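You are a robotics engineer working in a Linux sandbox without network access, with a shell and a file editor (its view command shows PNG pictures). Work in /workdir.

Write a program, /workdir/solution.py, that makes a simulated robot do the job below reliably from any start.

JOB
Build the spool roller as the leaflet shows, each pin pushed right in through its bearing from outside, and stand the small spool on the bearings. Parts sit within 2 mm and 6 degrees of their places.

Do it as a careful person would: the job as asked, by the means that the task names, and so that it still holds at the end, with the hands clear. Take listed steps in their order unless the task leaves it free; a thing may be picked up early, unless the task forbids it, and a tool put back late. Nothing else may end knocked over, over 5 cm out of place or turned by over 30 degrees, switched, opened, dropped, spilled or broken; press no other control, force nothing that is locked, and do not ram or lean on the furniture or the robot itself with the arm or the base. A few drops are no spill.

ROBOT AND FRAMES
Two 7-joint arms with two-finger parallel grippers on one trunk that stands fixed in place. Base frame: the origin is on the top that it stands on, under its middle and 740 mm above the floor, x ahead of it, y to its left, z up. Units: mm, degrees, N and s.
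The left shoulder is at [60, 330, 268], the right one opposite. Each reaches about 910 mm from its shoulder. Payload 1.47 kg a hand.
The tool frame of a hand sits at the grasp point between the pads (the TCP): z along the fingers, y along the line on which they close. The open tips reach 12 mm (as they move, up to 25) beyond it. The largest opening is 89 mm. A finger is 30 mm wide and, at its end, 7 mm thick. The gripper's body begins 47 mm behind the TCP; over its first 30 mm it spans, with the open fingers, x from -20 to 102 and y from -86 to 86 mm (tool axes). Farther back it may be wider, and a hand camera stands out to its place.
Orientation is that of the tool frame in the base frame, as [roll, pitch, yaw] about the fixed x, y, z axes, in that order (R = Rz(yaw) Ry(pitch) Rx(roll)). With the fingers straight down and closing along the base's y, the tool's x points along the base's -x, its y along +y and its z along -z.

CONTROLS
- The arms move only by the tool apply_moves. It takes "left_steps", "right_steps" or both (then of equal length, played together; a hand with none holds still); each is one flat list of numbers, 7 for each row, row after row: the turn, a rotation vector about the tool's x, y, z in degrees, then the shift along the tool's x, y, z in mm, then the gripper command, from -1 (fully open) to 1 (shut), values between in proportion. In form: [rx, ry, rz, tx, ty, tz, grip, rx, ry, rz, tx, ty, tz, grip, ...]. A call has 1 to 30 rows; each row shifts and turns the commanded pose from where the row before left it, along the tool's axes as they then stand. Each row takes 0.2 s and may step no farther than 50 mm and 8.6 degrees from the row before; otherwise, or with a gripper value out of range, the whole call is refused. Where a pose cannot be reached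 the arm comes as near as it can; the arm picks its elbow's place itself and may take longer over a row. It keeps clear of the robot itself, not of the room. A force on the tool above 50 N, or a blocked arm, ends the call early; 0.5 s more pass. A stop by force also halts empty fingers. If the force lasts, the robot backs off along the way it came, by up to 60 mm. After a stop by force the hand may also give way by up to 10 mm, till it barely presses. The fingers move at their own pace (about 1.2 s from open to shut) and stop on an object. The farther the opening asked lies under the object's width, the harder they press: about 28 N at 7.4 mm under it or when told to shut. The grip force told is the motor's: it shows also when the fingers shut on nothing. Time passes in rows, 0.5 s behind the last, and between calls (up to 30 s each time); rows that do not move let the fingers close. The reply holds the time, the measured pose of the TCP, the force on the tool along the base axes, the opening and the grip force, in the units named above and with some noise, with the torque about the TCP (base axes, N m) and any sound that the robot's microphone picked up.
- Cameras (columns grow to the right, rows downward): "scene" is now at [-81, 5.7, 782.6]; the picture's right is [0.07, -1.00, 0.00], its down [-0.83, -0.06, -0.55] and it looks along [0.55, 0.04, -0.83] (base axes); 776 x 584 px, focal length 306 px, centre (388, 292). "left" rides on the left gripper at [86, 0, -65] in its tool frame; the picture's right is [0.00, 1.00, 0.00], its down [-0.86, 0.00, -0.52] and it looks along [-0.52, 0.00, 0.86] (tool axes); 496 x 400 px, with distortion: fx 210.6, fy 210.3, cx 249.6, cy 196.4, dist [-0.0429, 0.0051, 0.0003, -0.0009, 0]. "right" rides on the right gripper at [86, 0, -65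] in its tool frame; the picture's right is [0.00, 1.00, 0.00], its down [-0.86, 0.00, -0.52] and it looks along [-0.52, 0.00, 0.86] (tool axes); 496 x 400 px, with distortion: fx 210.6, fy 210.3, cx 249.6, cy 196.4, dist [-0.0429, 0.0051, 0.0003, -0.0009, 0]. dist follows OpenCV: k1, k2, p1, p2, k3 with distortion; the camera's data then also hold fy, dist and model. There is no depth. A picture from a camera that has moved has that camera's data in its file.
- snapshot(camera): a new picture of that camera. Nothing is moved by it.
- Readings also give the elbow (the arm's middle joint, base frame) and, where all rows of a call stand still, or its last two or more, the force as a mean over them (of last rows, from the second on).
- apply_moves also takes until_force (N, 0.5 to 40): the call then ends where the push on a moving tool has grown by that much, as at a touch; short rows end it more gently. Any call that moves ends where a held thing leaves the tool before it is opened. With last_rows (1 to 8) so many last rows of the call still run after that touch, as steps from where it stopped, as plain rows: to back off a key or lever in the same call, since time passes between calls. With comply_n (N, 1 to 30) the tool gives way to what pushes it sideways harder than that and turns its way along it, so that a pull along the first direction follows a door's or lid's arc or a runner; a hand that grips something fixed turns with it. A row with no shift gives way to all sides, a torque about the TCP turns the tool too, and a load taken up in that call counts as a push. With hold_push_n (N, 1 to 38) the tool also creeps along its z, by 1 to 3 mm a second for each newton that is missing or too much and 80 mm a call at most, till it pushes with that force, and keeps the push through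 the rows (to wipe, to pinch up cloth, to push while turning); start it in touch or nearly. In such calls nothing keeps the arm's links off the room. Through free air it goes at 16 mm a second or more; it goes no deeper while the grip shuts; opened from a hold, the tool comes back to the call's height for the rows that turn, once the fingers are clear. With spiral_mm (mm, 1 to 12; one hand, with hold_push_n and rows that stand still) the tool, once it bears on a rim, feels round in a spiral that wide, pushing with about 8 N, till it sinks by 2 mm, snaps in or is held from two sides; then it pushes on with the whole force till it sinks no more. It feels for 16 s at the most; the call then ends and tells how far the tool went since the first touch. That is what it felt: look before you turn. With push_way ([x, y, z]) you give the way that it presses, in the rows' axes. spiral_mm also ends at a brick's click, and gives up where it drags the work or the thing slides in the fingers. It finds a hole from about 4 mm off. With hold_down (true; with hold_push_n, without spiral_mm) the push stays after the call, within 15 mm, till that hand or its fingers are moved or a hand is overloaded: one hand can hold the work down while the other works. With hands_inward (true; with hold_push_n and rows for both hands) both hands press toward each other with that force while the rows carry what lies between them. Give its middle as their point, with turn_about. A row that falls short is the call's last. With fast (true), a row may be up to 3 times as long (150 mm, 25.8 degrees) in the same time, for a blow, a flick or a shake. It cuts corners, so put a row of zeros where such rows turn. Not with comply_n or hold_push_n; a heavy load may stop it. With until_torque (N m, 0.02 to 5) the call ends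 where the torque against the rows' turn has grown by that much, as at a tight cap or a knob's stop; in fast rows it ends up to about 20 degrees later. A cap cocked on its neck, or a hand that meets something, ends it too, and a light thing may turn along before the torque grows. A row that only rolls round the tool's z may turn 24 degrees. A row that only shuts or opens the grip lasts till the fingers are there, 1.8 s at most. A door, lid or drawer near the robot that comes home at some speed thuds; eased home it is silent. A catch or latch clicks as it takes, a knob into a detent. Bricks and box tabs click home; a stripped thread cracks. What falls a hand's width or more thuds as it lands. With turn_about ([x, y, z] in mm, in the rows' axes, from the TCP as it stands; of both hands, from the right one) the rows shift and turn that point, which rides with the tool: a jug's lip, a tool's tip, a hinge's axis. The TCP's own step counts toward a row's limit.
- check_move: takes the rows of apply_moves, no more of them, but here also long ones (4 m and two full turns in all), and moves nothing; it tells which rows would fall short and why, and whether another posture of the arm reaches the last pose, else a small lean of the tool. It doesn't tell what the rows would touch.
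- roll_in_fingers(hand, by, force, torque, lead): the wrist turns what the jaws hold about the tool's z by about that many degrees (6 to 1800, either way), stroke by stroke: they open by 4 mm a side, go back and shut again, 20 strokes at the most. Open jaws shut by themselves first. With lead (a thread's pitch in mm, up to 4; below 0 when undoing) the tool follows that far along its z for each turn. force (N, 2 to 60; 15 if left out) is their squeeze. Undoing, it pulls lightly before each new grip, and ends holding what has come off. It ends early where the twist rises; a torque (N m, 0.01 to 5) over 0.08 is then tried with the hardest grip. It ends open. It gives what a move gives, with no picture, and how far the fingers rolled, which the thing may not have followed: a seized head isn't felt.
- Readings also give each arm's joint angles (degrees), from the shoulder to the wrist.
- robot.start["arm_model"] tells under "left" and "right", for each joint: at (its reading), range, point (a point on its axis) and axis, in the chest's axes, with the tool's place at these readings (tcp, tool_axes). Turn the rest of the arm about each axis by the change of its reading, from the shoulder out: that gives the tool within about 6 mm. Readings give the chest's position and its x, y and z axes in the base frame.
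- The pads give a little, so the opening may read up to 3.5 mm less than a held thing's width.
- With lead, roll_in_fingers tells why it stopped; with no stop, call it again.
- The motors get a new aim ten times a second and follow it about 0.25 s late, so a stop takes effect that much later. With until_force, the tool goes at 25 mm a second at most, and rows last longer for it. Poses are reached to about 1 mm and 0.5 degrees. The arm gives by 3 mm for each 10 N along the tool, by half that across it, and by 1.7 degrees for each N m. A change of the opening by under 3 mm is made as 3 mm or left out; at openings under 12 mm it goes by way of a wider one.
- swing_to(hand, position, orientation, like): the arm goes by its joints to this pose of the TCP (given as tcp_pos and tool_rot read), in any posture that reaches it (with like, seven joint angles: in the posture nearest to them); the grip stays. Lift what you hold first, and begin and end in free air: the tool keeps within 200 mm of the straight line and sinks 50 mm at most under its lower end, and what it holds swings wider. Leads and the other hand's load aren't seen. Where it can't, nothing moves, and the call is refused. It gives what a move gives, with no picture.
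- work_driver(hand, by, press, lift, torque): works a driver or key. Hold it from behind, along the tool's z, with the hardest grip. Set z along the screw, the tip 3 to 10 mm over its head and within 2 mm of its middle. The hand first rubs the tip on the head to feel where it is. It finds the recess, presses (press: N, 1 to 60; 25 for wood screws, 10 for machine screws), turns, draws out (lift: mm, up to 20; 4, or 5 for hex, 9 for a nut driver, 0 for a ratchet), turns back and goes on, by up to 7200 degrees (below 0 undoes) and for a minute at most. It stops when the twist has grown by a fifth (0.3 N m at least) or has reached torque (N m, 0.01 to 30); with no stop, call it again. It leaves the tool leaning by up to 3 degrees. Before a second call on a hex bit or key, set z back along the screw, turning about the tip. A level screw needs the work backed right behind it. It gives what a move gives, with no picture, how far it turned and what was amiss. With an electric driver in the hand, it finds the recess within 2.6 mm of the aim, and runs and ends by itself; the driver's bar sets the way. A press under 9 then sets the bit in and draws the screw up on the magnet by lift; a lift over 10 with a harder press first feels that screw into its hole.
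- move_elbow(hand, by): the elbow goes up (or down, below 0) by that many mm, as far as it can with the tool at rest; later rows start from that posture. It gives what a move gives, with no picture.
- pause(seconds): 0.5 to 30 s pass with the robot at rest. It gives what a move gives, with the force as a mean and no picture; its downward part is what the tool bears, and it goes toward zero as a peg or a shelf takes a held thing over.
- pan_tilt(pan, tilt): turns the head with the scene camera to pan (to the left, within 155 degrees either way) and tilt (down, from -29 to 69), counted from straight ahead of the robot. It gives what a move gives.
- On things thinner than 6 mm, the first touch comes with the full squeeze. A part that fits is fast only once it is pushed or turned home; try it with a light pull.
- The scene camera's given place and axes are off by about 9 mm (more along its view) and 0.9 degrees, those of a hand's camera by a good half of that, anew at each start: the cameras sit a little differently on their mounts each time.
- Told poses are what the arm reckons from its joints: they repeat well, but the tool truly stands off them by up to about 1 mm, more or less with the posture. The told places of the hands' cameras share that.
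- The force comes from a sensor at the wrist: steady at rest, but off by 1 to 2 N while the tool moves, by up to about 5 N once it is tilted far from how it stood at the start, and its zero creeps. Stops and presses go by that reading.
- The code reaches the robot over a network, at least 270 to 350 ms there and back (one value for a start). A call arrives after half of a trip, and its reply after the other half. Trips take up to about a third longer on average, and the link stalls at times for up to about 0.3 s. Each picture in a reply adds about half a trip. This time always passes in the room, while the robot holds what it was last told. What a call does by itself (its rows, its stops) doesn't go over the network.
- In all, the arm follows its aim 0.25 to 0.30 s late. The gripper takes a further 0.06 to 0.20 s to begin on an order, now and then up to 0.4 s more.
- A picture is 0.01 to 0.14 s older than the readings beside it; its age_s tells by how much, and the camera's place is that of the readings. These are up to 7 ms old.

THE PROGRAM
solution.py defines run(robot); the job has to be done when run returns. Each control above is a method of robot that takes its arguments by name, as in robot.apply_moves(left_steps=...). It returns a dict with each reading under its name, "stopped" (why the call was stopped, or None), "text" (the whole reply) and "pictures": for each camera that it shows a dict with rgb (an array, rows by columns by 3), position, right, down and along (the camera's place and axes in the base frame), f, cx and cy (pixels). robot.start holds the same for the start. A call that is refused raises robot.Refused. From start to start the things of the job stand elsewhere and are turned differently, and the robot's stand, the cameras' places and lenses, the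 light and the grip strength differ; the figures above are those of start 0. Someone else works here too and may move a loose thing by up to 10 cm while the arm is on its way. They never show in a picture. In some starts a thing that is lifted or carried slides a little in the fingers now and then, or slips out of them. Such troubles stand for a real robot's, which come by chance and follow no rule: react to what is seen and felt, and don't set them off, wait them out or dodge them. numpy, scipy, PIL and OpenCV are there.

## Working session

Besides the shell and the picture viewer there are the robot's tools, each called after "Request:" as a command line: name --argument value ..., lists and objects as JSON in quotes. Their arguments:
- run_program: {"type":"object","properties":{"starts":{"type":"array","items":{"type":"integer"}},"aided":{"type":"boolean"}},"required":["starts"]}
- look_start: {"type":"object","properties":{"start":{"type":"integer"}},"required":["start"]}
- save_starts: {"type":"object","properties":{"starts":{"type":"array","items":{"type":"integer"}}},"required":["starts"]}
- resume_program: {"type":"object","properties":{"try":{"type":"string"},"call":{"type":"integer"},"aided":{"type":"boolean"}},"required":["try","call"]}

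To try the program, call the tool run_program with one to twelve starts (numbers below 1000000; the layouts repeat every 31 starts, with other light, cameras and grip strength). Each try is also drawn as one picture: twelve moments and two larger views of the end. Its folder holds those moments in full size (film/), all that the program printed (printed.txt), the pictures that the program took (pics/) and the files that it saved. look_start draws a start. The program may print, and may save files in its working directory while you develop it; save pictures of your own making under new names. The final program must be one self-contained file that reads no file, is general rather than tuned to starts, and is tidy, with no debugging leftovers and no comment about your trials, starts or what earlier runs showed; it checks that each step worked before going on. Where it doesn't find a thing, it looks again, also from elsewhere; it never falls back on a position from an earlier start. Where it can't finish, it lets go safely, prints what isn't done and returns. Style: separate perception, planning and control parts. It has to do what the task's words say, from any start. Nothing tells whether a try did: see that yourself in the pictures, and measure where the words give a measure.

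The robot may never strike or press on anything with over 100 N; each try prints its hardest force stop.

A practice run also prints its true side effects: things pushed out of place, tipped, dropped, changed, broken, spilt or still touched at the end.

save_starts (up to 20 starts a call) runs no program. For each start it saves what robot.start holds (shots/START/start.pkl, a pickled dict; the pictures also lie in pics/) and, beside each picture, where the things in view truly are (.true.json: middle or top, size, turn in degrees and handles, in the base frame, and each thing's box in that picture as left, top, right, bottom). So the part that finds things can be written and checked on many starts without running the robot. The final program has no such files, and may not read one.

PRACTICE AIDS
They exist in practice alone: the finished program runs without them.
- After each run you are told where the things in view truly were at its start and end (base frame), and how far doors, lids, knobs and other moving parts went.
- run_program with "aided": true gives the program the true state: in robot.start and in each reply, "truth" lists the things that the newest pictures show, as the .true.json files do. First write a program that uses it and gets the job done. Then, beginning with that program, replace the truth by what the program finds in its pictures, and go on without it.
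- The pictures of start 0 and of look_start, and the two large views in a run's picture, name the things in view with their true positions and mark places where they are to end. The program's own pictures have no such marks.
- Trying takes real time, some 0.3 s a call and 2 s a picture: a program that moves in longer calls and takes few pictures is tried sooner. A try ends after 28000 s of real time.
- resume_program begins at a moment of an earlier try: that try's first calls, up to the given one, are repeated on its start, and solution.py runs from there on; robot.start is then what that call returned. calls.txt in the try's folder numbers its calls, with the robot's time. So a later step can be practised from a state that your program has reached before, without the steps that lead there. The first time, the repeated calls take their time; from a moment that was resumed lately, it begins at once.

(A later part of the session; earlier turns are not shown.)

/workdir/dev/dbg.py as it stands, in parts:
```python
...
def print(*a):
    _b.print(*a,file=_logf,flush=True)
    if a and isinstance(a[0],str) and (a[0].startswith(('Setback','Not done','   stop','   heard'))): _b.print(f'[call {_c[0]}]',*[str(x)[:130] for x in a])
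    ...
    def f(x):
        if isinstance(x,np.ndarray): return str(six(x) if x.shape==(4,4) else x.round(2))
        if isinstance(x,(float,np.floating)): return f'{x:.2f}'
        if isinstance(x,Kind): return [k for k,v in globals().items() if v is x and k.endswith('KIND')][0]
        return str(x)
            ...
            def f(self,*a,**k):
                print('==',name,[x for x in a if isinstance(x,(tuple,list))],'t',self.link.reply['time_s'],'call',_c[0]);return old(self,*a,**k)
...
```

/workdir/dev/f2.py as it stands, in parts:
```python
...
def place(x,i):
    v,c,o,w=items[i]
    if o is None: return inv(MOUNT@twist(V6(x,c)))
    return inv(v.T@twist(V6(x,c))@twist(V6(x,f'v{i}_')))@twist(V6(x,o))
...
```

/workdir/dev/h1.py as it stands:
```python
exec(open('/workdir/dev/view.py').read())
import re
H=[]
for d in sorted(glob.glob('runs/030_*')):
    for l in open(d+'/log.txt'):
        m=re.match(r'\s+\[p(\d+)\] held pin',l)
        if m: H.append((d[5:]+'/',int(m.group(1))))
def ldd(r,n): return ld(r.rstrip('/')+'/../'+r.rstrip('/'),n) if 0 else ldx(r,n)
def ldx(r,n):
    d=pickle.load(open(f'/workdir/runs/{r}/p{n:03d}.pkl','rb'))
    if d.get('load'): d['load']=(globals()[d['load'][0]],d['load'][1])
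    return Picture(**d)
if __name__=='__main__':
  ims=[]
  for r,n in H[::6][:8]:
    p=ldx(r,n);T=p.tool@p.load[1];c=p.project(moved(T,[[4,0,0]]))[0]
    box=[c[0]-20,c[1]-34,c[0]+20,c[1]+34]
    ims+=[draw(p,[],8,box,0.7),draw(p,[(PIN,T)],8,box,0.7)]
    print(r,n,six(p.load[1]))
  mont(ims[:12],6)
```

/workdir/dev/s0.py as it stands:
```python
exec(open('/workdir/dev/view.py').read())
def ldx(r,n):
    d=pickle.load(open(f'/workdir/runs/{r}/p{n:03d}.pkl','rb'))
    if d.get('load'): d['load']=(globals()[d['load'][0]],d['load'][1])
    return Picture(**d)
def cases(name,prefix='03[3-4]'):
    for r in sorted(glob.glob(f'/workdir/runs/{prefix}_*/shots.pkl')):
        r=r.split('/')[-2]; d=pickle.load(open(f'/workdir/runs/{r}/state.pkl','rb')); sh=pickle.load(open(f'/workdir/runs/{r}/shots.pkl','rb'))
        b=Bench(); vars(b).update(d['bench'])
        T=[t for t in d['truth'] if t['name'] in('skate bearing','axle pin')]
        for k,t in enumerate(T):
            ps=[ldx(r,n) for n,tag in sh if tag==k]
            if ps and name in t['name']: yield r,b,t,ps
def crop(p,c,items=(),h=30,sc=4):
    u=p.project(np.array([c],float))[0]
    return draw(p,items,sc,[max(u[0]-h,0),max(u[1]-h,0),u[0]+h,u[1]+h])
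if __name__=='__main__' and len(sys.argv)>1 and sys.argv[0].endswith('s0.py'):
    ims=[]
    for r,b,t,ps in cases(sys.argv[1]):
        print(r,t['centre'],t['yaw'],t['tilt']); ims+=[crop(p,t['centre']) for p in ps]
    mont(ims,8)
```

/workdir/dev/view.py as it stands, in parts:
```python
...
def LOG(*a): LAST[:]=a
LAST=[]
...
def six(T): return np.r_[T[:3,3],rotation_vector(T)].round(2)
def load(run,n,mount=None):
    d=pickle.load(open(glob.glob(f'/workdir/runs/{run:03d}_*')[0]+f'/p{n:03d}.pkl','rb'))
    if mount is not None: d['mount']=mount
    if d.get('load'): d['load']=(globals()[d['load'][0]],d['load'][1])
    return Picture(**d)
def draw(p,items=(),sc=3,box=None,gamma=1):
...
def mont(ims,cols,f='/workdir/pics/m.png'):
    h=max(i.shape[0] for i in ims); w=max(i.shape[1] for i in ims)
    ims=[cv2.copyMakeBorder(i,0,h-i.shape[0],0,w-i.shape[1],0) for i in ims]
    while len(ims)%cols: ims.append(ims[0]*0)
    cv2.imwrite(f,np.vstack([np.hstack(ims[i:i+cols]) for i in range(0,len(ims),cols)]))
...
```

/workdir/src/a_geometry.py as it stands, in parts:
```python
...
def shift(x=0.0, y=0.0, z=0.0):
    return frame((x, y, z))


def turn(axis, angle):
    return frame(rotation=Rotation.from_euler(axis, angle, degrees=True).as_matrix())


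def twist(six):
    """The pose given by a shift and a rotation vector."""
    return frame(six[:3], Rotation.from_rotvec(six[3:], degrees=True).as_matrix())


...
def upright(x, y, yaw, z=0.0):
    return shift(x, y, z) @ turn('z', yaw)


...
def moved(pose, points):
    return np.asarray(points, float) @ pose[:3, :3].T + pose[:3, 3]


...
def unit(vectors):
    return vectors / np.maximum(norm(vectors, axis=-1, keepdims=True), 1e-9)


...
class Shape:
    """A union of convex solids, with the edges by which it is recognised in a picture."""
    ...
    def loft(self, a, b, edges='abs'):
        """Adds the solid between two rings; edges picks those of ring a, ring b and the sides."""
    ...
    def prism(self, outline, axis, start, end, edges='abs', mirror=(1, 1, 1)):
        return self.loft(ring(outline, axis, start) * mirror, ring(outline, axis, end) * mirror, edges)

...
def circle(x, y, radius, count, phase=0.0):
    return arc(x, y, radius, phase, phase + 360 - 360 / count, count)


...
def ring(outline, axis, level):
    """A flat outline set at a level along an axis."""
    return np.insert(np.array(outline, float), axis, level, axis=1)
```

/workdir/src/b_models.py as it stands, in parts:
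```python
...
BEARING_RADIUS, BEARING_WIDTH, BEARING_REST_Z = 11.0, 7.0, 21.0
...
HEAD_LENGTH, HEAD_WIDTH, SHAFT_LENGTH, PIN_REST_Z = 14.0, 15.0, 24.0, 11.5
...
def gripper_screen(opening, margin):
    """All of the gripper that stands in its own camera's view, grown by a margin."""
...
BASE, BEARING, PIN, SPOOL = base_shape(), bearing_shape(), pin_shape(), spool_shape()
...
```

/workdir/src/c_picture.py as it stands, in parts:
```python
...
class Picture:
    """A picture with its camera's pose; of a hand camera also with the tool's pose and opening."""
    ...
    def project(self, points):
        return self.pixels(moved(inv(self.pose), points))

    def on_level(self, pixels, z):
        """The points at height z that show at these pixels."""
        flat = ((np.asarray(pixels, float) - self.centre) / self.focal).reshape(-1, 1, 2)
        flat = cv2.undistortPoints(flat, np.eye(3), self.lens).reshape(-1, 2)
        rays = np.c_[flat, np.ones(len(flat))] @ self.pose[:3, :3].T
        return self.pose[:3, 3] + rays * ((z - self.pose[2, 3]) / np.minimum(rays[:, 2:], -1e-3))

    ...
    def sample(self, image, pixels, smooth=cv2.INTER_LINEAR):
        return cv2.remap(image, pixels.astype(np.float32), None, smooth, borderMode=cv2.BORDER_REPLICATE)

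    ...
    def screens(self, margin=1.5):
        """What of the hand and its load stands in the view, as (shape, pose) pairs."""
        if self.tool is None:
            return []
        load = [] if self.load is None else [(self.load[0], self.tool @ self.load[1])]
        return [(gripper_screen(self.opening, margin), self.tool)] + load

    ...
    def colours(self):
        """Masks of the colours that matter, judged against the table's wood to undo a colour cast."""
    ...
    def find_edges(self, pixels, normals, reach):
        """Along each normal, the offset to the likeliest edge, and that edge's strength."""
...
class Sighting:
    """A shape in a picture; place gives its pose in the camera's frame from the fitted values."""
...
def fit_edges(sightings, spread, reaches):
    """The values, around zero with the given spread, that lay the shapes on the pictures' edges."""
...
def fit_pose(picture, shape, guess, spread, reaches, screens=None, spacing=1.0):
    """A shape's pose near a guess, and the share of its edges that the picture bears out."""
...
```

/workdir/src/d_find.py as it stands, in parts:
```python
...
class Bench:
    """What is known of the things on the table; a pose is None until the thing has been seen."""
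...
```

View /workdir/pics/m.png

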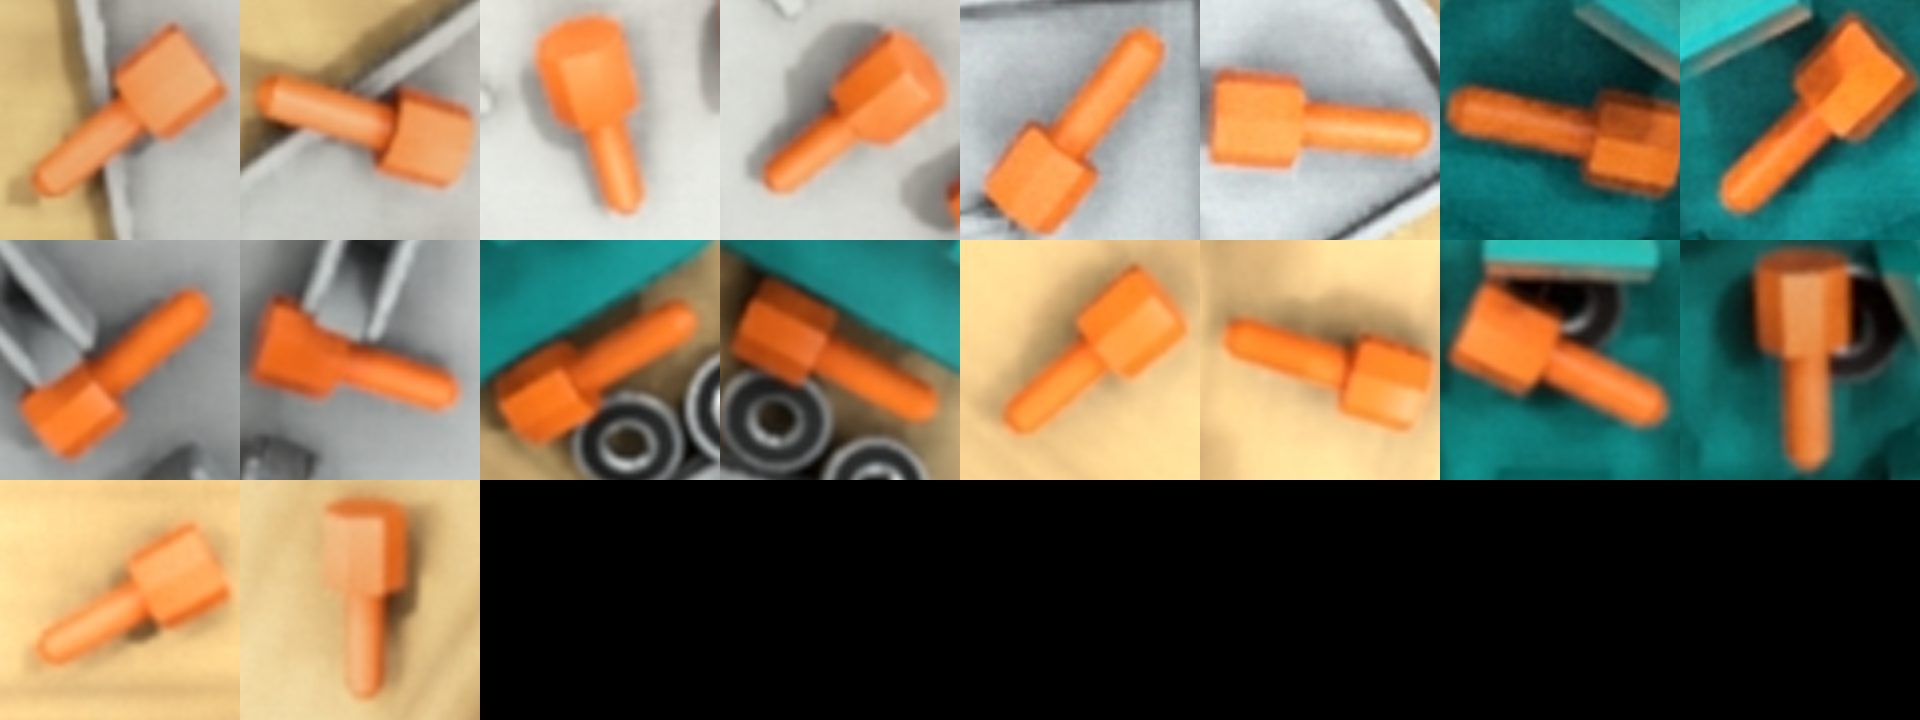

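```bash
cd /workdir; cat > dev/small.py <<'E'
def axes_of(states):
    """The axes of small parts whose states are given as x, y, z, azimuth and elevation."""
    azimuth, elevation = np.radians(states[:, 3:].T)
    return np.c_[np.cos(elevation) * np.cos(azimuth), np.cos(elevation) * np.sin(azimuth), np.sin(elevation)]


def bearing_likeness(picture, centres, axes):
    """How much a black seal between two steel rings shows on the near face of each supposed bearing."""
    sight = unit(picture.pose[:3, 3] - centres)
    facing, across = (sight * axes).sum(1, keepdims=True), unit(np.cross(axes, sight))
    faces = centres + axes * np.sign(facing) * BEARING_WIDTH / 2
    spokes = np.array(circle(0, 0, 1, 12)) @ np.stack([across, np.cross(axes, across)], 1)
    inner, seal, outer = (picture.sample(picture.brightness, picture.project(faces[:, None] + radius * spokes))
                          for radius in (5.0, 7.8, 10.6))
    contrast = np.clip(inner - seal, -0.3, 0.6) + np.clip(outer - seal, -0.3, 0.6)
    return contrast.mean(1) / 1.2 * np.minimum(2.5 * abs(facing[:, 0]), 1)


def pin_likeness(picture, centres, axes):
    """How well orange fills the outline of each supposed pin, and ends there."""
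    sight = unit(picture.pose[:3, 3] - centres)
    facing, across = abs((sight * axes).sum(1))[:, None, None], unit(np.cross(axes, sight))[:, None]
    onward = np.cross(sight[:, None], across)
    stations = np.array([(along, side * radius) for side in (-1, 1) for along, radius in
                         ((-12, 7.7), (-7, 7.7), (-2, 7.7), (8, 3.8), (14, 3.8), (20, 3.8))])[:, :, None]
    ends = np.array([(-HEAD_LENGTH, -7.7), (-HEAD_LENGTH, -7.7), (SHAFT_LENGTH, 1), (SHAFT_LENGTH, 1)])[:, :, None]

    def orange(gap):
        flanks = stations[:, 0] * axes[:, None] + (stations[:, 1] + gap * np.sign(stations[:, 1])) * across
        tips = ends[:, 0] * axes[:, None] + (ends[:, 1] * facing + gap * np.sign(ends[:, 1])) * onward
        points = centres[:, None] + np.concatenate([flanks, tips], 1)
        return picture.sample(picture.orangeness, picture.project(points)).mean(1)

    return orange(-1.7) - orange(1.7)


class SmallPart:
    """How a pin or a bearing is told in any attitude; axis turns the x axis onto the part's own."""

    def __init__(self, shape, likeness, marks, axis):
        self.shape, self.likeness, self.marks, self.axis = shape, likeness, marks, axis

    def search(self, pictures, middle, spread, count):
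        """The likeliest pose around a state, and how like the part it looks in the pictures."""
        random, spread = np.random.default_rng(0), np.array(spread, float)
        states = middle + spread * random.uniform(-1, 1, (count, 5))
        for scale in 1, 0.7, 0.5, 0.3, 0.2, 0.1:
            scores = np.mean([self.likeness(picture, states[:, :3], axes_of(states)) for picture in pictures], 0)
            best = states[np.argsort(-scores)[:round(2 + 50 * scale)]]
            steps = scale * np.minimum(spread, (2.5, 2.5, 3, 20, 20)) * random.normal(size=(15, len(best), 5))
            states = np.vstack([best, *np.clip(best + steps, middle - 1.5 * spread, middle + 1.5 * spread)])
        x, y, z, azimuth, elevation = best[0]
        if np.cos(np.radians(elevation)) < 0:
            azimuth, elevation = azimuth + 180, 180 - elevation
        return upright(x, y, azimuth, z) @ turn('y', -elevation) @ self.axis, float(scores.max())

    def measure(self, pictures, place, screens=()):
        """The pose of the part near a place, from pictures taken round it; or None."""
        rough, likeness = self.search(pictures, np.r_[place[:2], 20, 0, 0], (14, 14, 17, 180, 90), 20000)
        sightings = [Sighting(picture, self.shape, lambda v, start=inv(picture.pose) @ rough: start @ twist(v),
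                              picture.screens() + list(screens), 0.7) for picture in pictures]
        spin = 5 * (1 - abs(self.axis[0, :3]))
        pose = rough @ twist(fit_edges(sightings, (2, 2, 2, *spin), (2, 2, 1.5)))
        LOG('stray', likeness, np.array([s.support for s in sightings]), rough, pose)
        return pose

STRAY_BEARING = SmallPart(BEARING, bearing_likeness, None, turn('z', -90))
STRAY_PIN = SmallPart(PIN, pin_likeness, None, np.eye(4))
Picture.brightness=cached_property(lambda self: np.log(cv2.GaussianBlur(self.rgb.max(2).astype(np.float32),(0,0),0.4)+15)); Picture.brightness.__set_name__(Picture,'brightness')
Picture.orangeness=cached_property(lambda self: cv2.GaussianBlur(self.colours['orange'].astype(np.float32),(0,0),0.8)); Picture.orangeness.__set_name__(Picture,'orangeness')
E
cat > dev/s1.py <<'E'
exec(open('/workdir/dev/s0.py').read()); exec(open('/workdir/dev/small.py').read())
import time
rng=np.random.default_rng(1); ims=[]
for name,part in (('bearing',STRAY_BEARING),('pin',STRAY_PIN)):
  for r,b,t,ps in cases(name):
    c=np.array(t['centre']); t0=time.time()
    T=part.measure(ps,c+rng.uniform(-7,7,3),[(BASE,b.base)])
    ax=(T@inv(part.axis))[:3,0]; cen=moved(T,[5,0,0]) if name=='pin' else T[:3,3]
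    print(r[4:],name,c,t['yaw'],t['tilt'],'| err',(cen-c).round(1),'az %.0f el %.0f'%(np.degrees(np.arctan2(ax[1],ax[0])),np.degrees(np.arcsin(ax[2]))),'like %.2f'%LAST[1],LAST[2],(LAST[4]-LAST[3])[:3,3],'%.1fs'%(time.time()-t0))
    ims+=[crop(p,c,[(part.shape,T)],sc=3) for p in ps]
mont(ims,10)
E
python dev/s1.py
```

```text
start17 bearing [ 421. -385.   21.] 97.0 90 | err [3.7 3.2 0.6] az -141 el 29 like 0.39 [0.26 0.34] [ 0.16 -0.11  0.64] 0.2s
start17 bearing [ 460. -102.   11.] 132.0 90 | err [-0.4  0.1  2.7] az -138 el 3 like 0.54 [0.71 0.72] [-0.15 -0.68 -1.8 ] 0.2s
start17 bearing [ 432. -228.   15.] 116.0 90 | err [-0.7  0.1 -0.2] az -155 el 2 like 0.79 [0.82 0.8 ] [-0.11  0.15 -0.35] 0.2s
start17 bearing [469. -26.  20.] 82.0 90 | err [ 8.3 -3.9 19.6] az -9 el 48 like 0.35 [0.37 0.36] [-0.68 -0.06 -1.47] 0.2s
start23 bearing [304. -24.  11.] 171.0 90 | err [-6.7  9.2 15.6] az -91 el 41 like 0.27 [0.41 0.36] [-1.03  0.06  0.17] 0.2s
start23 bearing [ 413. -330.   15.] 86.0 90 | err [ -1.6   1.2 -11.5] az -5 el 43 like 0.52 [0.38 0.63] [-0.06 -0.11  0.04] 0.2s
start23 bearing [ 474. -206.    8.] -132.0 180 | err [-0.1 -0.1 -0. ] az 60 el 89 like 0.99 [0.92 0.74] [ 0.08 -0.17  0.32] 0.2s
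start23 bearing [ 432. -215.    8.] 113.0 180 | err [-0.3  0.5  0.2] az 158 el -88 like 0.99 [0.83 0.64] [-0.09  0.44 -0.06] 0.2s
start29 bearing [432. -65.   4.] -175.0 0 | err [ 0.  -0.1  0.7] az -105 el 86 like 0.99 [0.73 0.82] [ 0.   -0.47  0.01] 0.2s
start29 bearing [325.  12.   4.] 27.0 0 | err [0.2 0.5 0.6] az 51 el -83 like 0.99 [0.8  0.78] [-0.07 -0.59 -0.96] 0.2s
start29 bearing [348.  99.   4.] -102.0 0 | err [ 0.2  0.2 -0.3] az -110 el 88 like 1.00 [0.67 0.85] [ 0.27 -0.09 -0.32] 0.2s
start29 bearing [334. -10.   9.] -57.0 35 | err [-0.1 -0.5  0.7] az 39 el 54 like 1.00 [0.88 0.91] [-0.45  0.07 -0.11] 0.2s
start5 bearing [457.  -1.  20.] 98.0 90 | err [ -7.7  -0.6 -24.6] az 165 el 72 like 0.38 [0.49 0.42] [-0.36  1.14  0.87] 0.2s
start5 bearing [ 416. -213.    8.] 115.0 0 | err [-0.4  0.1  1. ] az 75 el 87 like 0.93 [0.62 0.64] [ 0.6  -0.02  0.69] 0.2s
start5 bearing [ 409. -260.   15.] 81.0 90 | err [-11.7  15.3  -5.3] az 36 el -44 like 0.42 [0.38 0.47] [ 0.57  0.3  -2.43] 0.2s
start5 bearing [485. -71.  13.] -78.0 180 | err [ 0.3 -2.1 -1.3] az -55 el -61 like 0.40 [0.42 0.49] [0.85 1.02 0.77] 0.2s
start17 pin [ 508. -162.   13.] 131.0 95 | err [-0.1  0.7  0.7] az 129 el 7 like 0.95 [0.91 0.86] [-0.3  -0.98 -1.81] 0.2s
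start17 pin [ 478. -290.   10.] 104.0 81 | err [-0.5 -0.3  1.4] az -165 el -7 like 0.97 [0.82 0.81] [1.02 0.39 0.34] 0.2s
start23 pin [ 534. -420.   10.] 51.0 81 | err [-0.2 -0.2  1.1] az -38 el -7 like 0.97 [0.83 0.9 ] [ 0.04 -0.25 -0.76] 0.2s
start23 pin [517. -30.  16.] 167.0 90 | err [-0.4 -0.   2.1] az 77 el 1 like 0.96 [0.89 0.85] [-0.17 -0.19 -0.32] 0.2s
start29 pin [231. -87.  10.] 39.0 81 | err [-0.6 -0.2  0.5] az -51 el -6 like 0.92 [0.67 0.68] [-0.07 -0.33 -1.63] 0.2s
start29 pin [343.  17.  10.] -149.0 95 | err [1.8 0.5 4.6] az -65 el -15 like 0.92 [0.57 0.55] [-0.03 -0.15 -1.76] 0.2s
start29 pin [544. -12.   7.] -137.0 90 | err [ 0.1 -0.3  0.4] az 132 el 0 like 0.91 [0.86 0.84] [-1.11 -1.17 -4.6 ] 0.2s
start5 pin [476. -71.  23.] -29.0 90 | err [-0.1 -1.1  1.9] az -119 el -2 like 0.95 [0.6  0.69] [1.07 1.61 1.69] 0.2s
start5 pin [ 586. -165.    7.] 30.0 90 | err [-0.1 -0.3  2.6] az 119 el 1 like 0.86 [0.85 0.83] [ 0.66 -0.12  2.24] 0.2s
```

```bash
cd /workdir; cat > dev/h2.py <<'E'
__name__='x'
exec(open('/workdir/dev/h1.py').read())
def pin_shape2(R=8.0,L0=13.8,r=3.8,L1=24,tip=((2.35,1),(0,0.53))):
    shape = Shape().prism(circle(0, 0, R, 8, 22.5), 0, -L0, 0)
    rings=[ring(circle(0,0,r,24),0,-0.5)]+[ring(circle(0,0,r*k,24),0,L1-d) for d,k in tip]
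    for a,b in zip(rings,rings[1:]): shape.loft(a,b,'bs')
    return shape
PS=[(r,n,ldx(r,n)) for r,n in H]
def test(shape,spread=(0,0.3,3,0,6,1),show=False):
    out=[]
    for r,n,p in PS:
        T=p.tool@p.load[1]
        pose,s=fit_pose(p,shape,T,spread,(5,3,2,1.5),[(gripper_screen(p.opening,0.3),p.tool)],0.7)
        D=inv(T)@pose; v=six(D); tip=moved(D,[24,0,0])
        out.append([*v[:3],v[4],tip[2],s])
        if show: print(r,n,np.round(out[-1],2))
    out=np.array(out); return np.median(out,0),1.48*np.median(abs(out-np.median(out,0)),0)
print(len(PS))
print(test(pin_shape2(),show=True))
print('free x',test(pin_shape2(),(2,0.3,3,0,6,1)))
for kw in (dict(L0=14),dict(L0=13.3),dict(R=7.7),dict(R=8.2),dict(r=4),dict(L1=24.6),dict(tip=((2,1),(0,0.6))),dict(tip=((1.5,1),(0,0.7))),dict(tip=((3,1),(1,0.75),(0,0.4)))):
    print(kw,test(pin_shape2(**kw)))
E
python dev/h2.py; grep -h standout runs/030_*/log.txt | awk '{print $6}' | sort -n | awk '{printf "%s ",$0}' | cut -c1-300
```

```text
68
030_start1/ 29 [ 0.    0.03  0.99 -3.87  2.61  0.74]
030_start1/ 34 [ 0.   -0.64  0.78 -3.18  2.11  0.75]
030_start1/ 39 [ 0.   -0.05  0.6   4.84 -1.43  0.6 ]
030_start1/ 44 [-0.   -0.41  1.71 -3.12  3.01  0.67]
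030_start10/ 30 [ 0.   -0.45  0.76 -4.17  2.51  0.87]
030_start10/ 38 [-0.    0.55  1.09 -4.52  2.98  0.83]
030_start10/ 43 [ 0.   -0.21  0.91 -3.6   2.42  0.82]
030_start10/ 48 [-0.   -0.1   0.94 -4.17  2.68  0.84]
030_start12/ 33 [ 0.   -0.09  1.52 -5.18  3.69  0.75]
030_start12/ 38 [-0.   -0.16  1.72 -5.52  4.02  0.75]
030_start12/ 43 [ 0.    0.36  0.46 -2.44  1.48  0.66]
030_start12/ 44 [ 0.    0.4   0.63 -4.51  2.52  0.71]
030_start12/ 49 [ 0.    0.13  3.39 -6.26  6.01  0.65]
030_start13/ 30 [-0.   -0.13  1.6  -5.5   3.9   0.91]
030_start13/ 35 [ 0.    0.07  2.01 -5.33  4.24  0.89]
030_start13/ 43 [ 0.   -0.16  0.75 -4.19  2.51  0.66]
030_start13/ 48 [ 0.   -0.07  1.25 -5.35  3.49  0.92]
030_start14/ 31 [ 0.   -0.27  0.59 -2.77  1.75  0.84]
030_start14/ 36 [ 0.    0.33  1.57 -5.5   3.87  0.73]
030_start14/ 41 [ 0.   -0.24  1.07 -4.09  2.78  0.68]
030_start14/ 46 [-0.    0.06  1.59 -4.08  3.3   0.66]
030_start2/ 32 [ 0.   -0.2   0.63 -3.87  2.25  0.63]
030_start2/ 39 [ 0.    0.02  1.26 -5.03  3.37  0.62]
030_start2/ 45 [ 0.    0.47  1.31 -5.25  3.51  0.75]
030_start2/ 46 [ 0.    0.45  1.4  -5.65  3.76  0.75]
030_start2/ 51 [ 0.   -0.57  0.84 -4.9   2.89  0.77]
030_start6/ 34 [ 0.   -0.25  1.46 -4.95  3.53  0.73]
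030_start6/ 35 [ 0.   -0.13  1.61 -5.81  4.04  0.74]
030_start6/ 40 [ 0.   -0.01  1.71 -4.87  3.75  0.67]
030_start6/ 45 [ 0.   -0.22  0.77 -2.47  1.81  0.9 ]
030_start6/ 50 [ 0.   -0.21  0.84 -2.68  1.96  0.84]
030_start7/ 29 [-0.   -0.3   0.34 -0.76  0.66  0.68]
030_start7/ 34 [ 0.   -0.01  1.45 -3.23  2.81  0.67]
030_start7/ 40 [ 0.    0.52  0.42 -0.6   0.67  0.72]
030_start7/ 45 [ 0.   -0.42  0.37 -2.7   1.5   0.88]
030_start7/ 46 [ 0.   -0.42  0.44 -2.94  1.67  0.84]
030_start8/ 30 [ 0.   -0.08  1.58 -4.5   3.47  0.83]
030_start8/ 35 [ 0.   -0.05  1.9  -5.16  4.06  0.74]
030_start8/ 41 [-0.    0.38  1.21 -3.78  2.79  0.89]
030_start8/ 46 [-0.    0.16  0.55 -3.31  1.93  0.79]
030_start9/ 31 [ 0.   -0.15  1.75 -4.19  3.5   0.81]
030_start9/ 36 [ 0.   -0.29  0.96 -4.81  2.97  0.79]
030_start9/ 44 [-0.    0.12  1.58 -4.4   3.42  0.85]
030_start9/ 49 [ 0.   -0.51  0.08  4.46 -1.78  0.79]
030_start9/ 50 [-0.   -0.51  0.09  4.42 -1.76  0.74]
030_start9/ 51 [ 0.   -0.51  0.12  3.9  -1.51  0.77]
030_start9/ 52 [ 0.   -0.49  0.15  3.75 -1.42  0.79]
030_start9/ 53 [ 0.   -0.51  0.08  4.05 -1.62  0.8 ]
030_start9/ 56 [ 0.   -0.59 -2.99  4.34 -4.8   0.73]
030_start9/ 57 [-0.   -0.6  -3.03  4.38 -4.86  0.73]
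030_start9/ 58 [ 0.   -0.58 -2.96  4.13 -4.69  0.74]
030_start9/ 59 [-0.   -0.58 -2.95  4.13 -4.68  0.73]
030_start9/ 60 [ 0.   -0.58 -3.    4.22 -4.77  0.75]
030_start9/ 63 [ 0.   -0.16  0.83  4.08 -0.88  0.51]
030_start9/ 64 [ 0.   -0.23  0.58  3.36 -0.83  0.52]
030_start9/ 65 [ 0.   -0.25  0.19  5.98 -2.31  0.51]
030_start9/ 66 [-0.   -0.16  0.4   4.49 -1.48  0.49]
030_start9/ 67 [-0.   -0.2   0.03  6.   -2.47  0.51]
030_start9/ 70 [-0.   -0.17 -0.64  6.39 -3.32  0.42]
030_start9/ 71 [ 0.   -0.19  0.06  4.86 -1.97  0.47]
030_start9/ 72 [ 0.   -0.21 -0.66  7.12 -3.63  0.49]
030_start9/ 73 [ 0.   -0.2   1.51  2.62  0.42  0.51]
030_start9/ 74 [ 0.   -0.18  1.34  2.74  0.2   0.49]
030_start9/ 77 [ 0.   -0.23  0.92  3.75 -0.65  0.49]
030_start9/ 78 [-0.   -0.22  0.6   4.47 -1.27  0.53]
030_start9/ 79 [ 0.   -0.2   0.25  4.45 -1.61  0.45]
030_start9/ 80 [ 0.   -0.25  0.55  4.27 -1.24  0.47]
030_start9/ 81 [ 0.   -0.24  0.22  4.7  -1.74  0.49]
(array([ 0.  , -0.2 ,  0.78, -3.03,  1.95,  0.73]), array([0.  , 0.22, 0.83, 3.42, 2.58, 0.12]))
free x (array([ 1.26, -0.17, -0.54, -2.  , -0.38,  0.78]), array([1.32, 0.23, 1.16, 3.04, 2.18, 0.13]))
{'L0': 14} (array([ 0.  , -0.18,  0.97, -2.71,  2.15,  0.72]), array([0.  , 0.19, 1.01, 4.14, 2.98, 0.1 ]))
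{'L0': 13.3} (array([ 0.  , -0.2 ,  0.53, -3.15,  1.97,  0.79]), array([0.  , 0.21, 0.61, 2.64, 1.57, 0.13]))
{'R': 7.7} (array([ 0.  , -0.27,  0.55, -1.24,  1.06,  0.81]), array([0.  , 0.3 , 0.61, 2.61, 1.73, 0.09]))
{'R': 8.2} (array([ 0.  , -0.14,  1.07, -4.05,  2.87,  0.69]), array([0.  , 0.2 , 1.08, 4.35, 3.17, 0.11]))
{'r': 4} (array([ 0.  , -0.18,  0.78, -2.81,  1.96,  0.74]), array([0.  , 0.27, 0.88, 3.69, 2.5 , 0.12]))
{'L1': 24.6} (array([ 0.  , -0.2 ,  0.78, -2.95,  1.92,  0.73]), array([0.  , 0.22, 0.84, 3.54, 2.57, 0.11]))
{'tip': ((2, 1), (0, 0.6))} (array([ 0.  , -0.2 ,  0.78, -2.92,  1.92,  0.73]), array([0.  , 0.22, 0.84, 3.54, 2.52, 0.12]))
{'tip': ((1.5, 1), (0, 0.7))} (array([ 0.  , -0.21,  0.78, -2.92,  1.93,  0.73]), array([0.  , 0.23, 0.83, 3.54, 2.56, 0.12]))
{'tip': ((3, 1), (1, 0.75), (0, 0.4))} (array([ 0.  , -0.2 ,  0.78, -2.94,  1.95,  0.74]), array([0.  , 0.22, 0.82, 3.54, 2.62, 0.12]))
0.54 0.60 0.66 0.66 0.67 0.68 0.71 0.72 0.73 0.73 0.73 0.73 0.73 0.73 0.73 0.74 0.75 0.75 0.76 0.76 0.76 0.77 0.77 0.77 0.78 0.78 0.78 0.78 0.79 0.79 0.79 0.79 0.79 0.79 0.80 0.81 0.81 0.82 0.82 0.82 0.82 0.82 0.82 0.82 0.82 0.82 0.83 0.83 0.83 0.83 0.83 0.84 0.84 0.84 0.84 0.84 0.84 0.84 0.84 0.85 
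```

```bash
cd /workdir; cat > dev/h3.py <<'E'
__name__='x'
exec(open('/workdir/dev/h1.py').read())
ims=[]
for r,n in [('030_start13/',30),('030_start12/',49),('030_start9/',49),('030_start9/',56),('030_start1/',39)]:
    p=ldx(r,n);T=p.tool@p.load[1];c=p.project(moved(T,[[4,0,0]]))[0]
    box=[c[0]-19,c[1]-40,c[0]+19,c[1]+40]
    ims+=[draw(p,[],5,box,0.7),draw(p,[(PIN,T)],5,box,0.7)]
mont(ims,10)
im=cv2.imread('pics/m.png');cv2.imwrite('pics/m.png',im)
E
python dev/h3.py
```

```text
(no output)
```

View /workdir/pics/m.png

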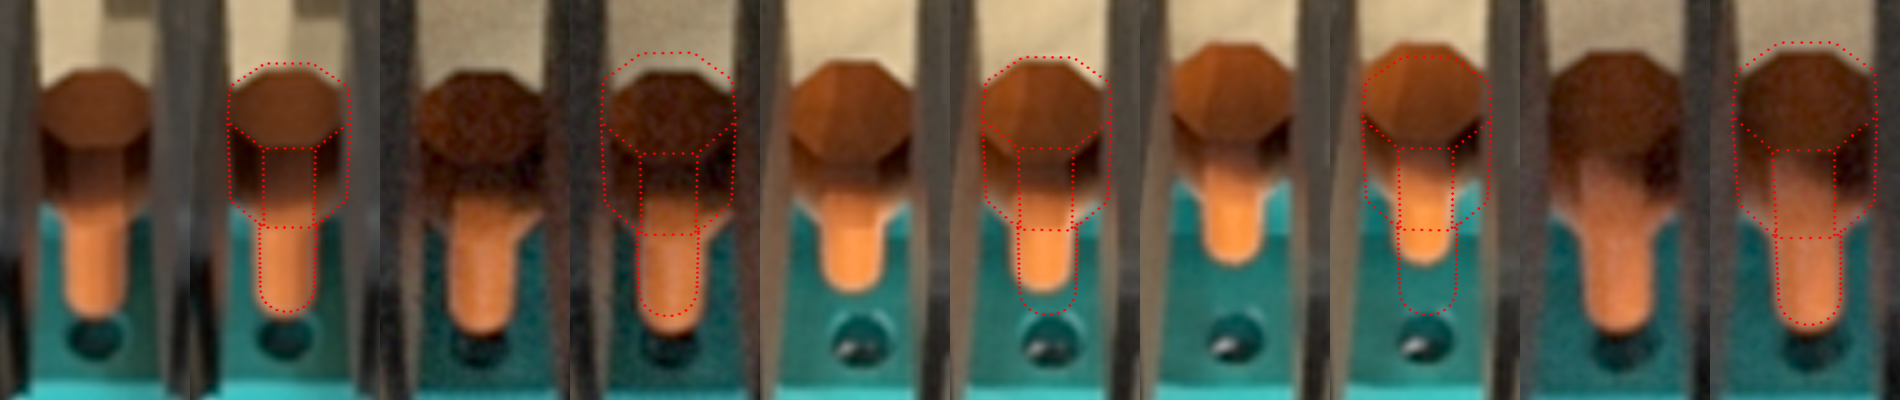

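```bash
cd /workdir; cat > dev/h4.py <<'E'
__name__='x'
exec(open('/workdir/dev/h1.py').read())
def held_pin(picture, held):
    fits=[]
    for z,pitch in itertools.product((0,-3,3,-6,6),(0,-9,9)):
        seed=held@shift(z=z)@turn('y',pitch); start=inv(picture.pose)@picture.tool@seed
        s=Sighting(picture,PIN,lambda v:start@twist(v),[(gripper_screen(picture.opening,0.3),picture.tool)],0.5,True)
        v=fit_edges([s],(0,0.3,2,0,5,1),(3,2,1.5))
        fits.append((s.support,s.expected,seed@twist(v)))
    return max(fits,key=lambda f:f[0])
out=[];ims=[]
for r,n in H:
    if r=='030_start9/' and n>49 and n not in(56,63,70,77): continue
    p=ldx(r,n); s,e,T=held_pin(p,p.load[1]); D=inv(p.load[1])@T; v=six(D)
    out.append([v[1],v[2],v[4],moved(D,[24,0,0])[2],s,e]); print(r,n,np.round(out[-1],2))
out=np.array(out); print(np.median(out,0),1.48*np.median(abs(out-np.median(out,0)),0))
E
python dev/h4.py; grep -h "pin in" runs/030_*/log.txt | grep -v "^$" | awk '{print $1,$4,$5,$6}' | tr '\n' ';' | cut -c1-1500
```

```text
030_start1/ 29 [-0.04 -0.06  5.56 -2.39  0.88 81.  ]
030_start1/ 34 [ -0.38   0.62  -1.     1.03   0.85 111.  ]
030_start1/ 39 [ 0.01  0.62  4.76 -1.37  0.79 97.  ]
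030_start1/ 44 [ -0.09   2.51  -9.65   6.53   0.77 122.  ]
030_start10/ 30 [ -0.2   -0.69   8.48  -4.23   0.86 127.  ]
030_start10/ 38 [  0.11  -0.7    9.88  -4.82   0.87 126.  ]
030_start10/ 43 [-0.17 -0.4   8.06 -3.76  0.96 91.  ]
030_start10/ 48 [ 0.07 -1.01  9.33 -4.9   0.92 62.  ]
030_start12/ 33 [-0.09  0.72  2.44 -0.3   0.86 83.  ]
030_start12/ 38 [-0.03  0.87  2.54 -0.2   0.86 87.  ]
030_start12/ 43 [  0.32   0.31  -0.73   0.62   0.83 125.  ]
030_start12/ 44 [  0.34  -0.04   2.03  -0.89   0.84 130.  ]
030_start12/ 49 [  0.22   1.23   9.28  -2.64   0.75 124.  ]
030_start13/ 30 [ 0.23 -1.18 13.02 -6.59  0.92 87.  ]
030_start13/ 35 [ 0.03  1.41  1.43  0.81  0.95 40.  ]
030_start13/ 43 [-0.18 -1.11  9.71 -5.16  0.92 88.  ]
030_start13/ 48 [ 0.1  -1.64 14.06 -7.47  0.88 90.  ]
030_start14/ 31 [  0.16   0.04   6.82  -2.81   0.86 107.  ]
030_start14/ 36 [ 0.15  0.29  5.85 -2.15  0.95 80.  ]
030_start14/ 41 [ -0.12  -0.68   6.93  -3.57   0.81 101.  ]
030_start14/ 46 [-0.02  1.57 -6.58  4.32  0.79 97.  ]
030_start2/ 32 [ -0.22   0.87 -10.38   5.19   0.76 140.  ]
030_start2/ 39 [  0.01   1.42  -9.63   5.43   0.77 141.  ]
030_start2/ 45 [ 0.41  0.11  5.74 -2.29  0.76 98.  ]
030_start2/ 46 [ 0.37  0.34  4.   -1.34  0.77 99.  ]
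030_start2/ 51 [ -0.33  -0.88   6.15  -3.45   0.85 134.  ]
030_start6/ 34 [-0.07  1.77 -7.83  5.05  0.74 74.  ]
030_start6/ 35 [ -0.08  -1.66  14.53  -7.68   0.83 125.  ]
030_start6/ 40 [  0.03   1.44  -2.13   2.34   0.81 111.  ]
030_start6/ 45 [-0.25 -0.19  9.79 -4.27  0.98 59.  ]
030_start6/ 50 [ -0.04  -0.69  10.01  -4.86   0.97 101.  ]
030_start7/ 29 [  0.11  -0.17   8.99  -3.92   0.78 134.  ]
030_start7/ 34 [ -0.04   1.25  -1.26   1.78   0.88 120.  ]
030_start7/ 40 [  0.27   0.21   6.68  -2.59   0.91 123.  ]
030_start7/ 45 [ -0.12  -0.37   4.69  -2.34   1.   126.  ]
030_start7/ 46 [ -0.1   -0.36   4.66  -2.31   0.99 126.  ]
030_start8/ 30 [ -0.26   1.23  -1.89   2.02   0.92 127.  ]
030_start8/ 35 [ -0.24   1.79  -6.27   4.41   0.96 118.  ]
030_start8/ 41 [ 0.08  0.21  4.5  -1.67  0.9  90.  ]
030_start8/ 46 [ -0.08  -1.     9.85  -5.11   0.86 110.  ]
030_start9/ 31 [ -0.14   1.28   0.68   0.99   0.95 105.  ]
030_start9/ 36 [  0.06  -0.32   4.98  -2.4    0.94 143.  ]
030_start9/ 44 [ -0.02   0.69   3.68  -0.85   0.88 113.  ]
030_start9/ 49 [ -0.44   0.09   4.5   -1.79   0.92 139.  ]
030_start9/ 56 [ -0.49  -3.94  11.44  -8.69   0.88 168.  ]
030_start9/ 63 [ -0.48  -6.3   14.35 -12.25   0.91 165.  ]
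030_start9/ 70 [ -0.56  -7.28  16.47 -14.09   0.8  155.  ]
030_start9/ 77 [ -0.48  -6.3   13.97 -12.09   0.92 166.  ]
[ -0.04   0.07   5.27  -2.32   0.87 112.  ] [ 0.21  1.16  6.29  3.73  0.08 24.42]
[p29] 0 0 11.43;[p34] 0 0 10.46;[p39] 0 0 10.47;[p44] 0 0 12.36;[p30] 0 0 10.65;[p38] 0 0 11.16;[p43] 0 0 9.78;[p48] 0 0 10.23;[p33] 0 0 12.52;[p38] 0 0 12.64;[p43] 0 0 23.82;[p44] 0 1.50 12.11;[p49] 0 0 12.72;[p30] 0 0 12.18;[p35] 0 0 12.45;[p43] 0 0 11.32;[p48] 0 0 10.70;[p31] 0 0 11.89;[p36] 0 0 12.90;[p41] 0 0 10.22;[p46] 0 0 12.31;[p32] 0 0 10.82;[p39] 0 0 10.96;[p45] 0 0 20.38;[p46] 0 1.50 11.58;[p51] 0 0 11.53;[p34] 0 0 22.72;[p35] 0 1.50 12.70;[p40] 0 0 12.57;[p45] 0 0 10.53;[p50] 0 0 11.19;[p29] 0 0 12.68;[p34] 0 0 12.96;[p40] 0 0 11.95;[p45] 0 0 19.79;[p46] 0 1.50 11.29;[p30] 0 0 11.42;[p35] 0 0 11.63;[p41] 0 0 10.35;[p46] 0 0 10.45;[p31] 0 0 10.56;[p36] 0 0 10.50;[p44] 0 0 10.74;[p49] 0 0 22.27;[p50] 0 1.50 16.45;[p51] 0 -1.50 22.40;[p52] 1.50 0 21.62;[p53] -1.50 0 22.24;[p56] 0 0 22.19;[p57] 0 1.50 21.94;[p58] 0 -1.50 22.17;[p59] 1.50 0 22.04;[p60] -1.50 0 21.95;[p63] 0 0 22.58;[p64] 0 1.50 21.68;[p65] 0 -1.50 21.39;[p66] 1.50 0 21.60;[p67] -1.50 0 21.35;[p70] 0 0 21.80;[p71] 0 1.50 21.25;[p72] 0 -1.50 21.78;[p73] 1.50 0 21.93;[p74] -1.50 0 21.73;[p77] 0 0 22.31;[p78] 0 1.50 21.71;[p79] 0 -1.50 21.53;[p80] 1.50 0 21.56;[p81] -1.50 0 21.26;
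```

```bash
cd /workdir; cat > dev/h5.py <<'E'
__name__='x'
exec(open('/workdir/dev/h1.py').read())
def held_pin(picture, held):
    pose=picture.tool@held
    a,b=picture.project(moved(pose,[(-HEAD_LENGTH,0,0),(SHAFT_LENGTH,0,0)])); way=unit(b-a)
    steps=np.arange(-30,norm(b-a)+20,0.25)
    lines=a+steps[None,:,None]*way+np.array([-1.5,0,1.5])[:,None,None]*way[::-1]*(1,-1)
    red,green,_=np.log(picture.sample(picture.smooth,lines).mean(0).T+8)
    redness=red-green
    on=redness>0.36
    mid=np.searchsorted(steps,norm(b-a)/2)
    first=mid-np.argmin(on[mid::-1]); last=mid+np.argmin(on[mid:])
    ends=a+steps[[first,last],None]*way
    off,_=picture.find_edges(ends,np.array([way,way]),2)
    seen=steps[[first,last]]+off
    tried=[shift(z=z)@turn('y',p) for z in np.arange(-10,10,.25) for p in np.arange(-25,25,.5)]
    pts=np.vstack(PIN.corners); T=pose@np.array(tried)
    uv=(picture.project(pts@T[:,:3,:3].swapaxes(1,2)+T[:,None,:3,3])-a)@way
    k=norm(np.c_[uv.min(1),uv.max(1)]-seen,axis=1).argmin()
    u0=(picture.project(moved(pose,pts))-a)@way
    return tried[k],seen-(u0.min(),u0.max()),off
out=[];ims=[]
for r,n in H:
    if r=='030_start9/' and n>49 and n not in(56,63,70,77): continue
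    p=ldx(r,n); D,d,off=held_pin(p,p.load[1]); v=six(D)
    out.append([v[2],v[4],moved(D,[24,0,0])[2],*d,*off]); print(r,n,np.round(out[-1],2))
out=np.array(out); print(np.median(out,0),1.48*np.median(abs(out-np.median(out,0)),0))
E
python dev/h5.py
```

```text
030_start1/ 29 [ 0.5   0.    0.5   0.76  0.71  0.99 -2.06]
030_start1/ 34 [ 0.5   1.    0.08  0.56  0.17  1.07 -2.55]
030_start1/ 39 [ 1.    1.5   0.37  1.65  0.93 -0.09 -1.69]
030_start1/ 44 [ 1.25  1.    0.83  1.77  1.3  -0.21 -1.53]
030_start10/ 30 [ 0.25  0.5   0.04  0.53  0.13  0.94 -2.08]
030_start10/ 38 [ 0.5   1.    0.08  0.81  0.26  1.1  -1.94]
030_start10/ 43 [ 0.5   0.5   0.29  0.64  0.51 -0.2  -0.95]
030_start10/ 48 [ 0.5   0.5   0.29  0.68  0.35  0.12 -0.87]
030_start12/ 33 [ 1.    1.5   0.37  1.35  0.59  0.5  -2.17]
030_start12/ 38 [ 1.    1.5   0.37  1.52  0.8   0.42 -2.23]
030_start12/ 43 [-0.25  2.5  -1.3   0.21 -1.48 -0.22 -0.72]
030_start12/ 44 [ 0.    2.5  -1.05  0.19 -1.27 -0.25 -1.26]
030_start12/ 49 [ 2.5   1.5   1.87  3.44  2.97 -0.4  -1.65]
030_start13/ 30 [ 1.    1.    0.58  1.05  0.91 -0.08 -0.47]
030_start13/ 35 [ 1.25  1.5   0.62  1.42  1.    0.31 -1.97]
030_start13/ 43 [ 0.5   0.5   0.29  0.51  0.36 -0.1  -0.95]
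030_start13/ 48 [ 0.5   0.5   0.29  0.72  0.48  0.13 -1.18]
030_start14/ 31 [ 0.5   0.5   0.29  0.72  0.54  1.5  -1.53]
030_start14/ 36 [ 1.    1.5   0.37  1.33  0.79  1.17 -1.63]
030_start14/ 41 [ 1.25 -8.    4.59  0.73  5.64 -0.39  1.91]
030_start14/ 46 [ 1.    0.5   0.79  1.32  1.08 -0.27 -2.59]
030_start2/ 32 [ 0.25  0.    0.25  0.42  0.42 -0.08 -1.15]
030_start2/ 39 [ 0.75  0.5   0.54  1.18  0.94  0.04 -0.93]
030_start2/ 45 [0.75 1.   0.33 1.05 0.55 0.14 0.3 ]
030_start2/ 46 [ 0.75  1.    0.33  1.08  0.72  0.17 -0.27]
030_start2/ 51 [    -10.        24.5      -19.95       0.35 -174658.42      -0.09 -174654.42]
030_start6/ 34 [ 0.75  1.5   0.12  1.    0.24  1.19 -1.37]
030_start6/ 35 [ 0.75  1.5   0.12  1.1   0.32  1.03 -2.03]
030_start6/ 40 [ 1.5  -4.5   3.38  1.33  4.27  1.33  1.22]
030_start6/ 45 [ 0.5   0.5   0.29  0.59  0.54 -0.08 -2.14]
030_start6/ 50 [ 0.5   0.    0.5   0.63  0.67 -0.02 -2.25]
030_start7/ 29 [ 1.5  -3.5   2.97  1.4   3.79  0.13  0.94]
030_start7/ 34 [ 1.    1.5   0.37  1.41  0.79  0.39 -2.19]
030_start7/ 40 [ 1.    1.5   0.37  1.31  0.71 -0.04 -1.79]
030_start7/ 45 [ 0.75 -5.5   3.05  0.14  3.69 -0.17  0.96]
030_start7/ 46 [ 0.75 -5.5   3.05  0.18  3.72 -0.14  0.99]
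030_start8/ 30 [ 1.    1.5   0.37  1.27  0.65  0.04 -2.02]
030_start8/ 35 [ 1.75 -4.    3.42  1.53  4.43  0.17  1.34]
030_start8/ 41 [ 1.25 -8.5   4.8   0.68  5.69 -0.05  1.86]
030_start8/ 46 [ 0.25  0.    0.25  0.15  0.4   0.17 -1.73]
030_start9/ 31 [ 1.25 -0.5   1.46  1.66  2.1   0.85 -2.  ]
030_start9/ 36 [ 0.5   0.    0.5   0.5   0.75  0.79 -1.92]
030_start9/ 44 [ 1.25  1.    0.83  1.49  1.23  0.3  -1.36]
030_start9/ 49 [-0.5   9.   -4.25  0.7  -5.01 -0.03  0.43]
030_start9/ 56 [ -4.    12.    -8.99  -2.72 -10.63   0.3    0.06]
030_start9/ 63 [ -7.    14.   -12.81  -5.28 -15.19   0.25   0.24]
030_start9/ 70 [ -7.5   16.5  -14.32  -5.49 -17.06   0.04   0.13]
030_start9/ 77 [ -7.    14.   -12.81  -5.42 -15.13   0.11   0.06]
[ 0.75  1.    0.37  0.74  0.66  0.12 -1.37] [0.37 0.74 0.37 0.78 0.55 0.33 1.04]
```

```bash
cd /workdir; cat > /tmp/v.py <<'E'
exec(open('/workdir/dev/s0.py').read())
p=ldx('033_start5',19); b=Bench(); vars(b).update(pickle.load(open('runs/033_start5/state.pkl','rb'))['bench'])
T=b.tray
im=draw(p,[(Shape().box((x-5,x+5),(y-1.5,y+1.5),(4,7.7)),T) for x,y in ((84,-23),(28,-23),(-28,-57),(-84,-57))],6,[130,60,370,220])
cv2.imwrite('pics/m.png',im)
for u in ((184,135),(228,135),(319,111.5)): print(moved(inv(T),p.on_level(u,7)))
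E
python /tmp/v.py
```

```text
[[ 82.67 -27.22   7.  ]]
[[ 26.64 -26.51   7.  ]]
[[-85.2  -54.67   7.  ]]
```

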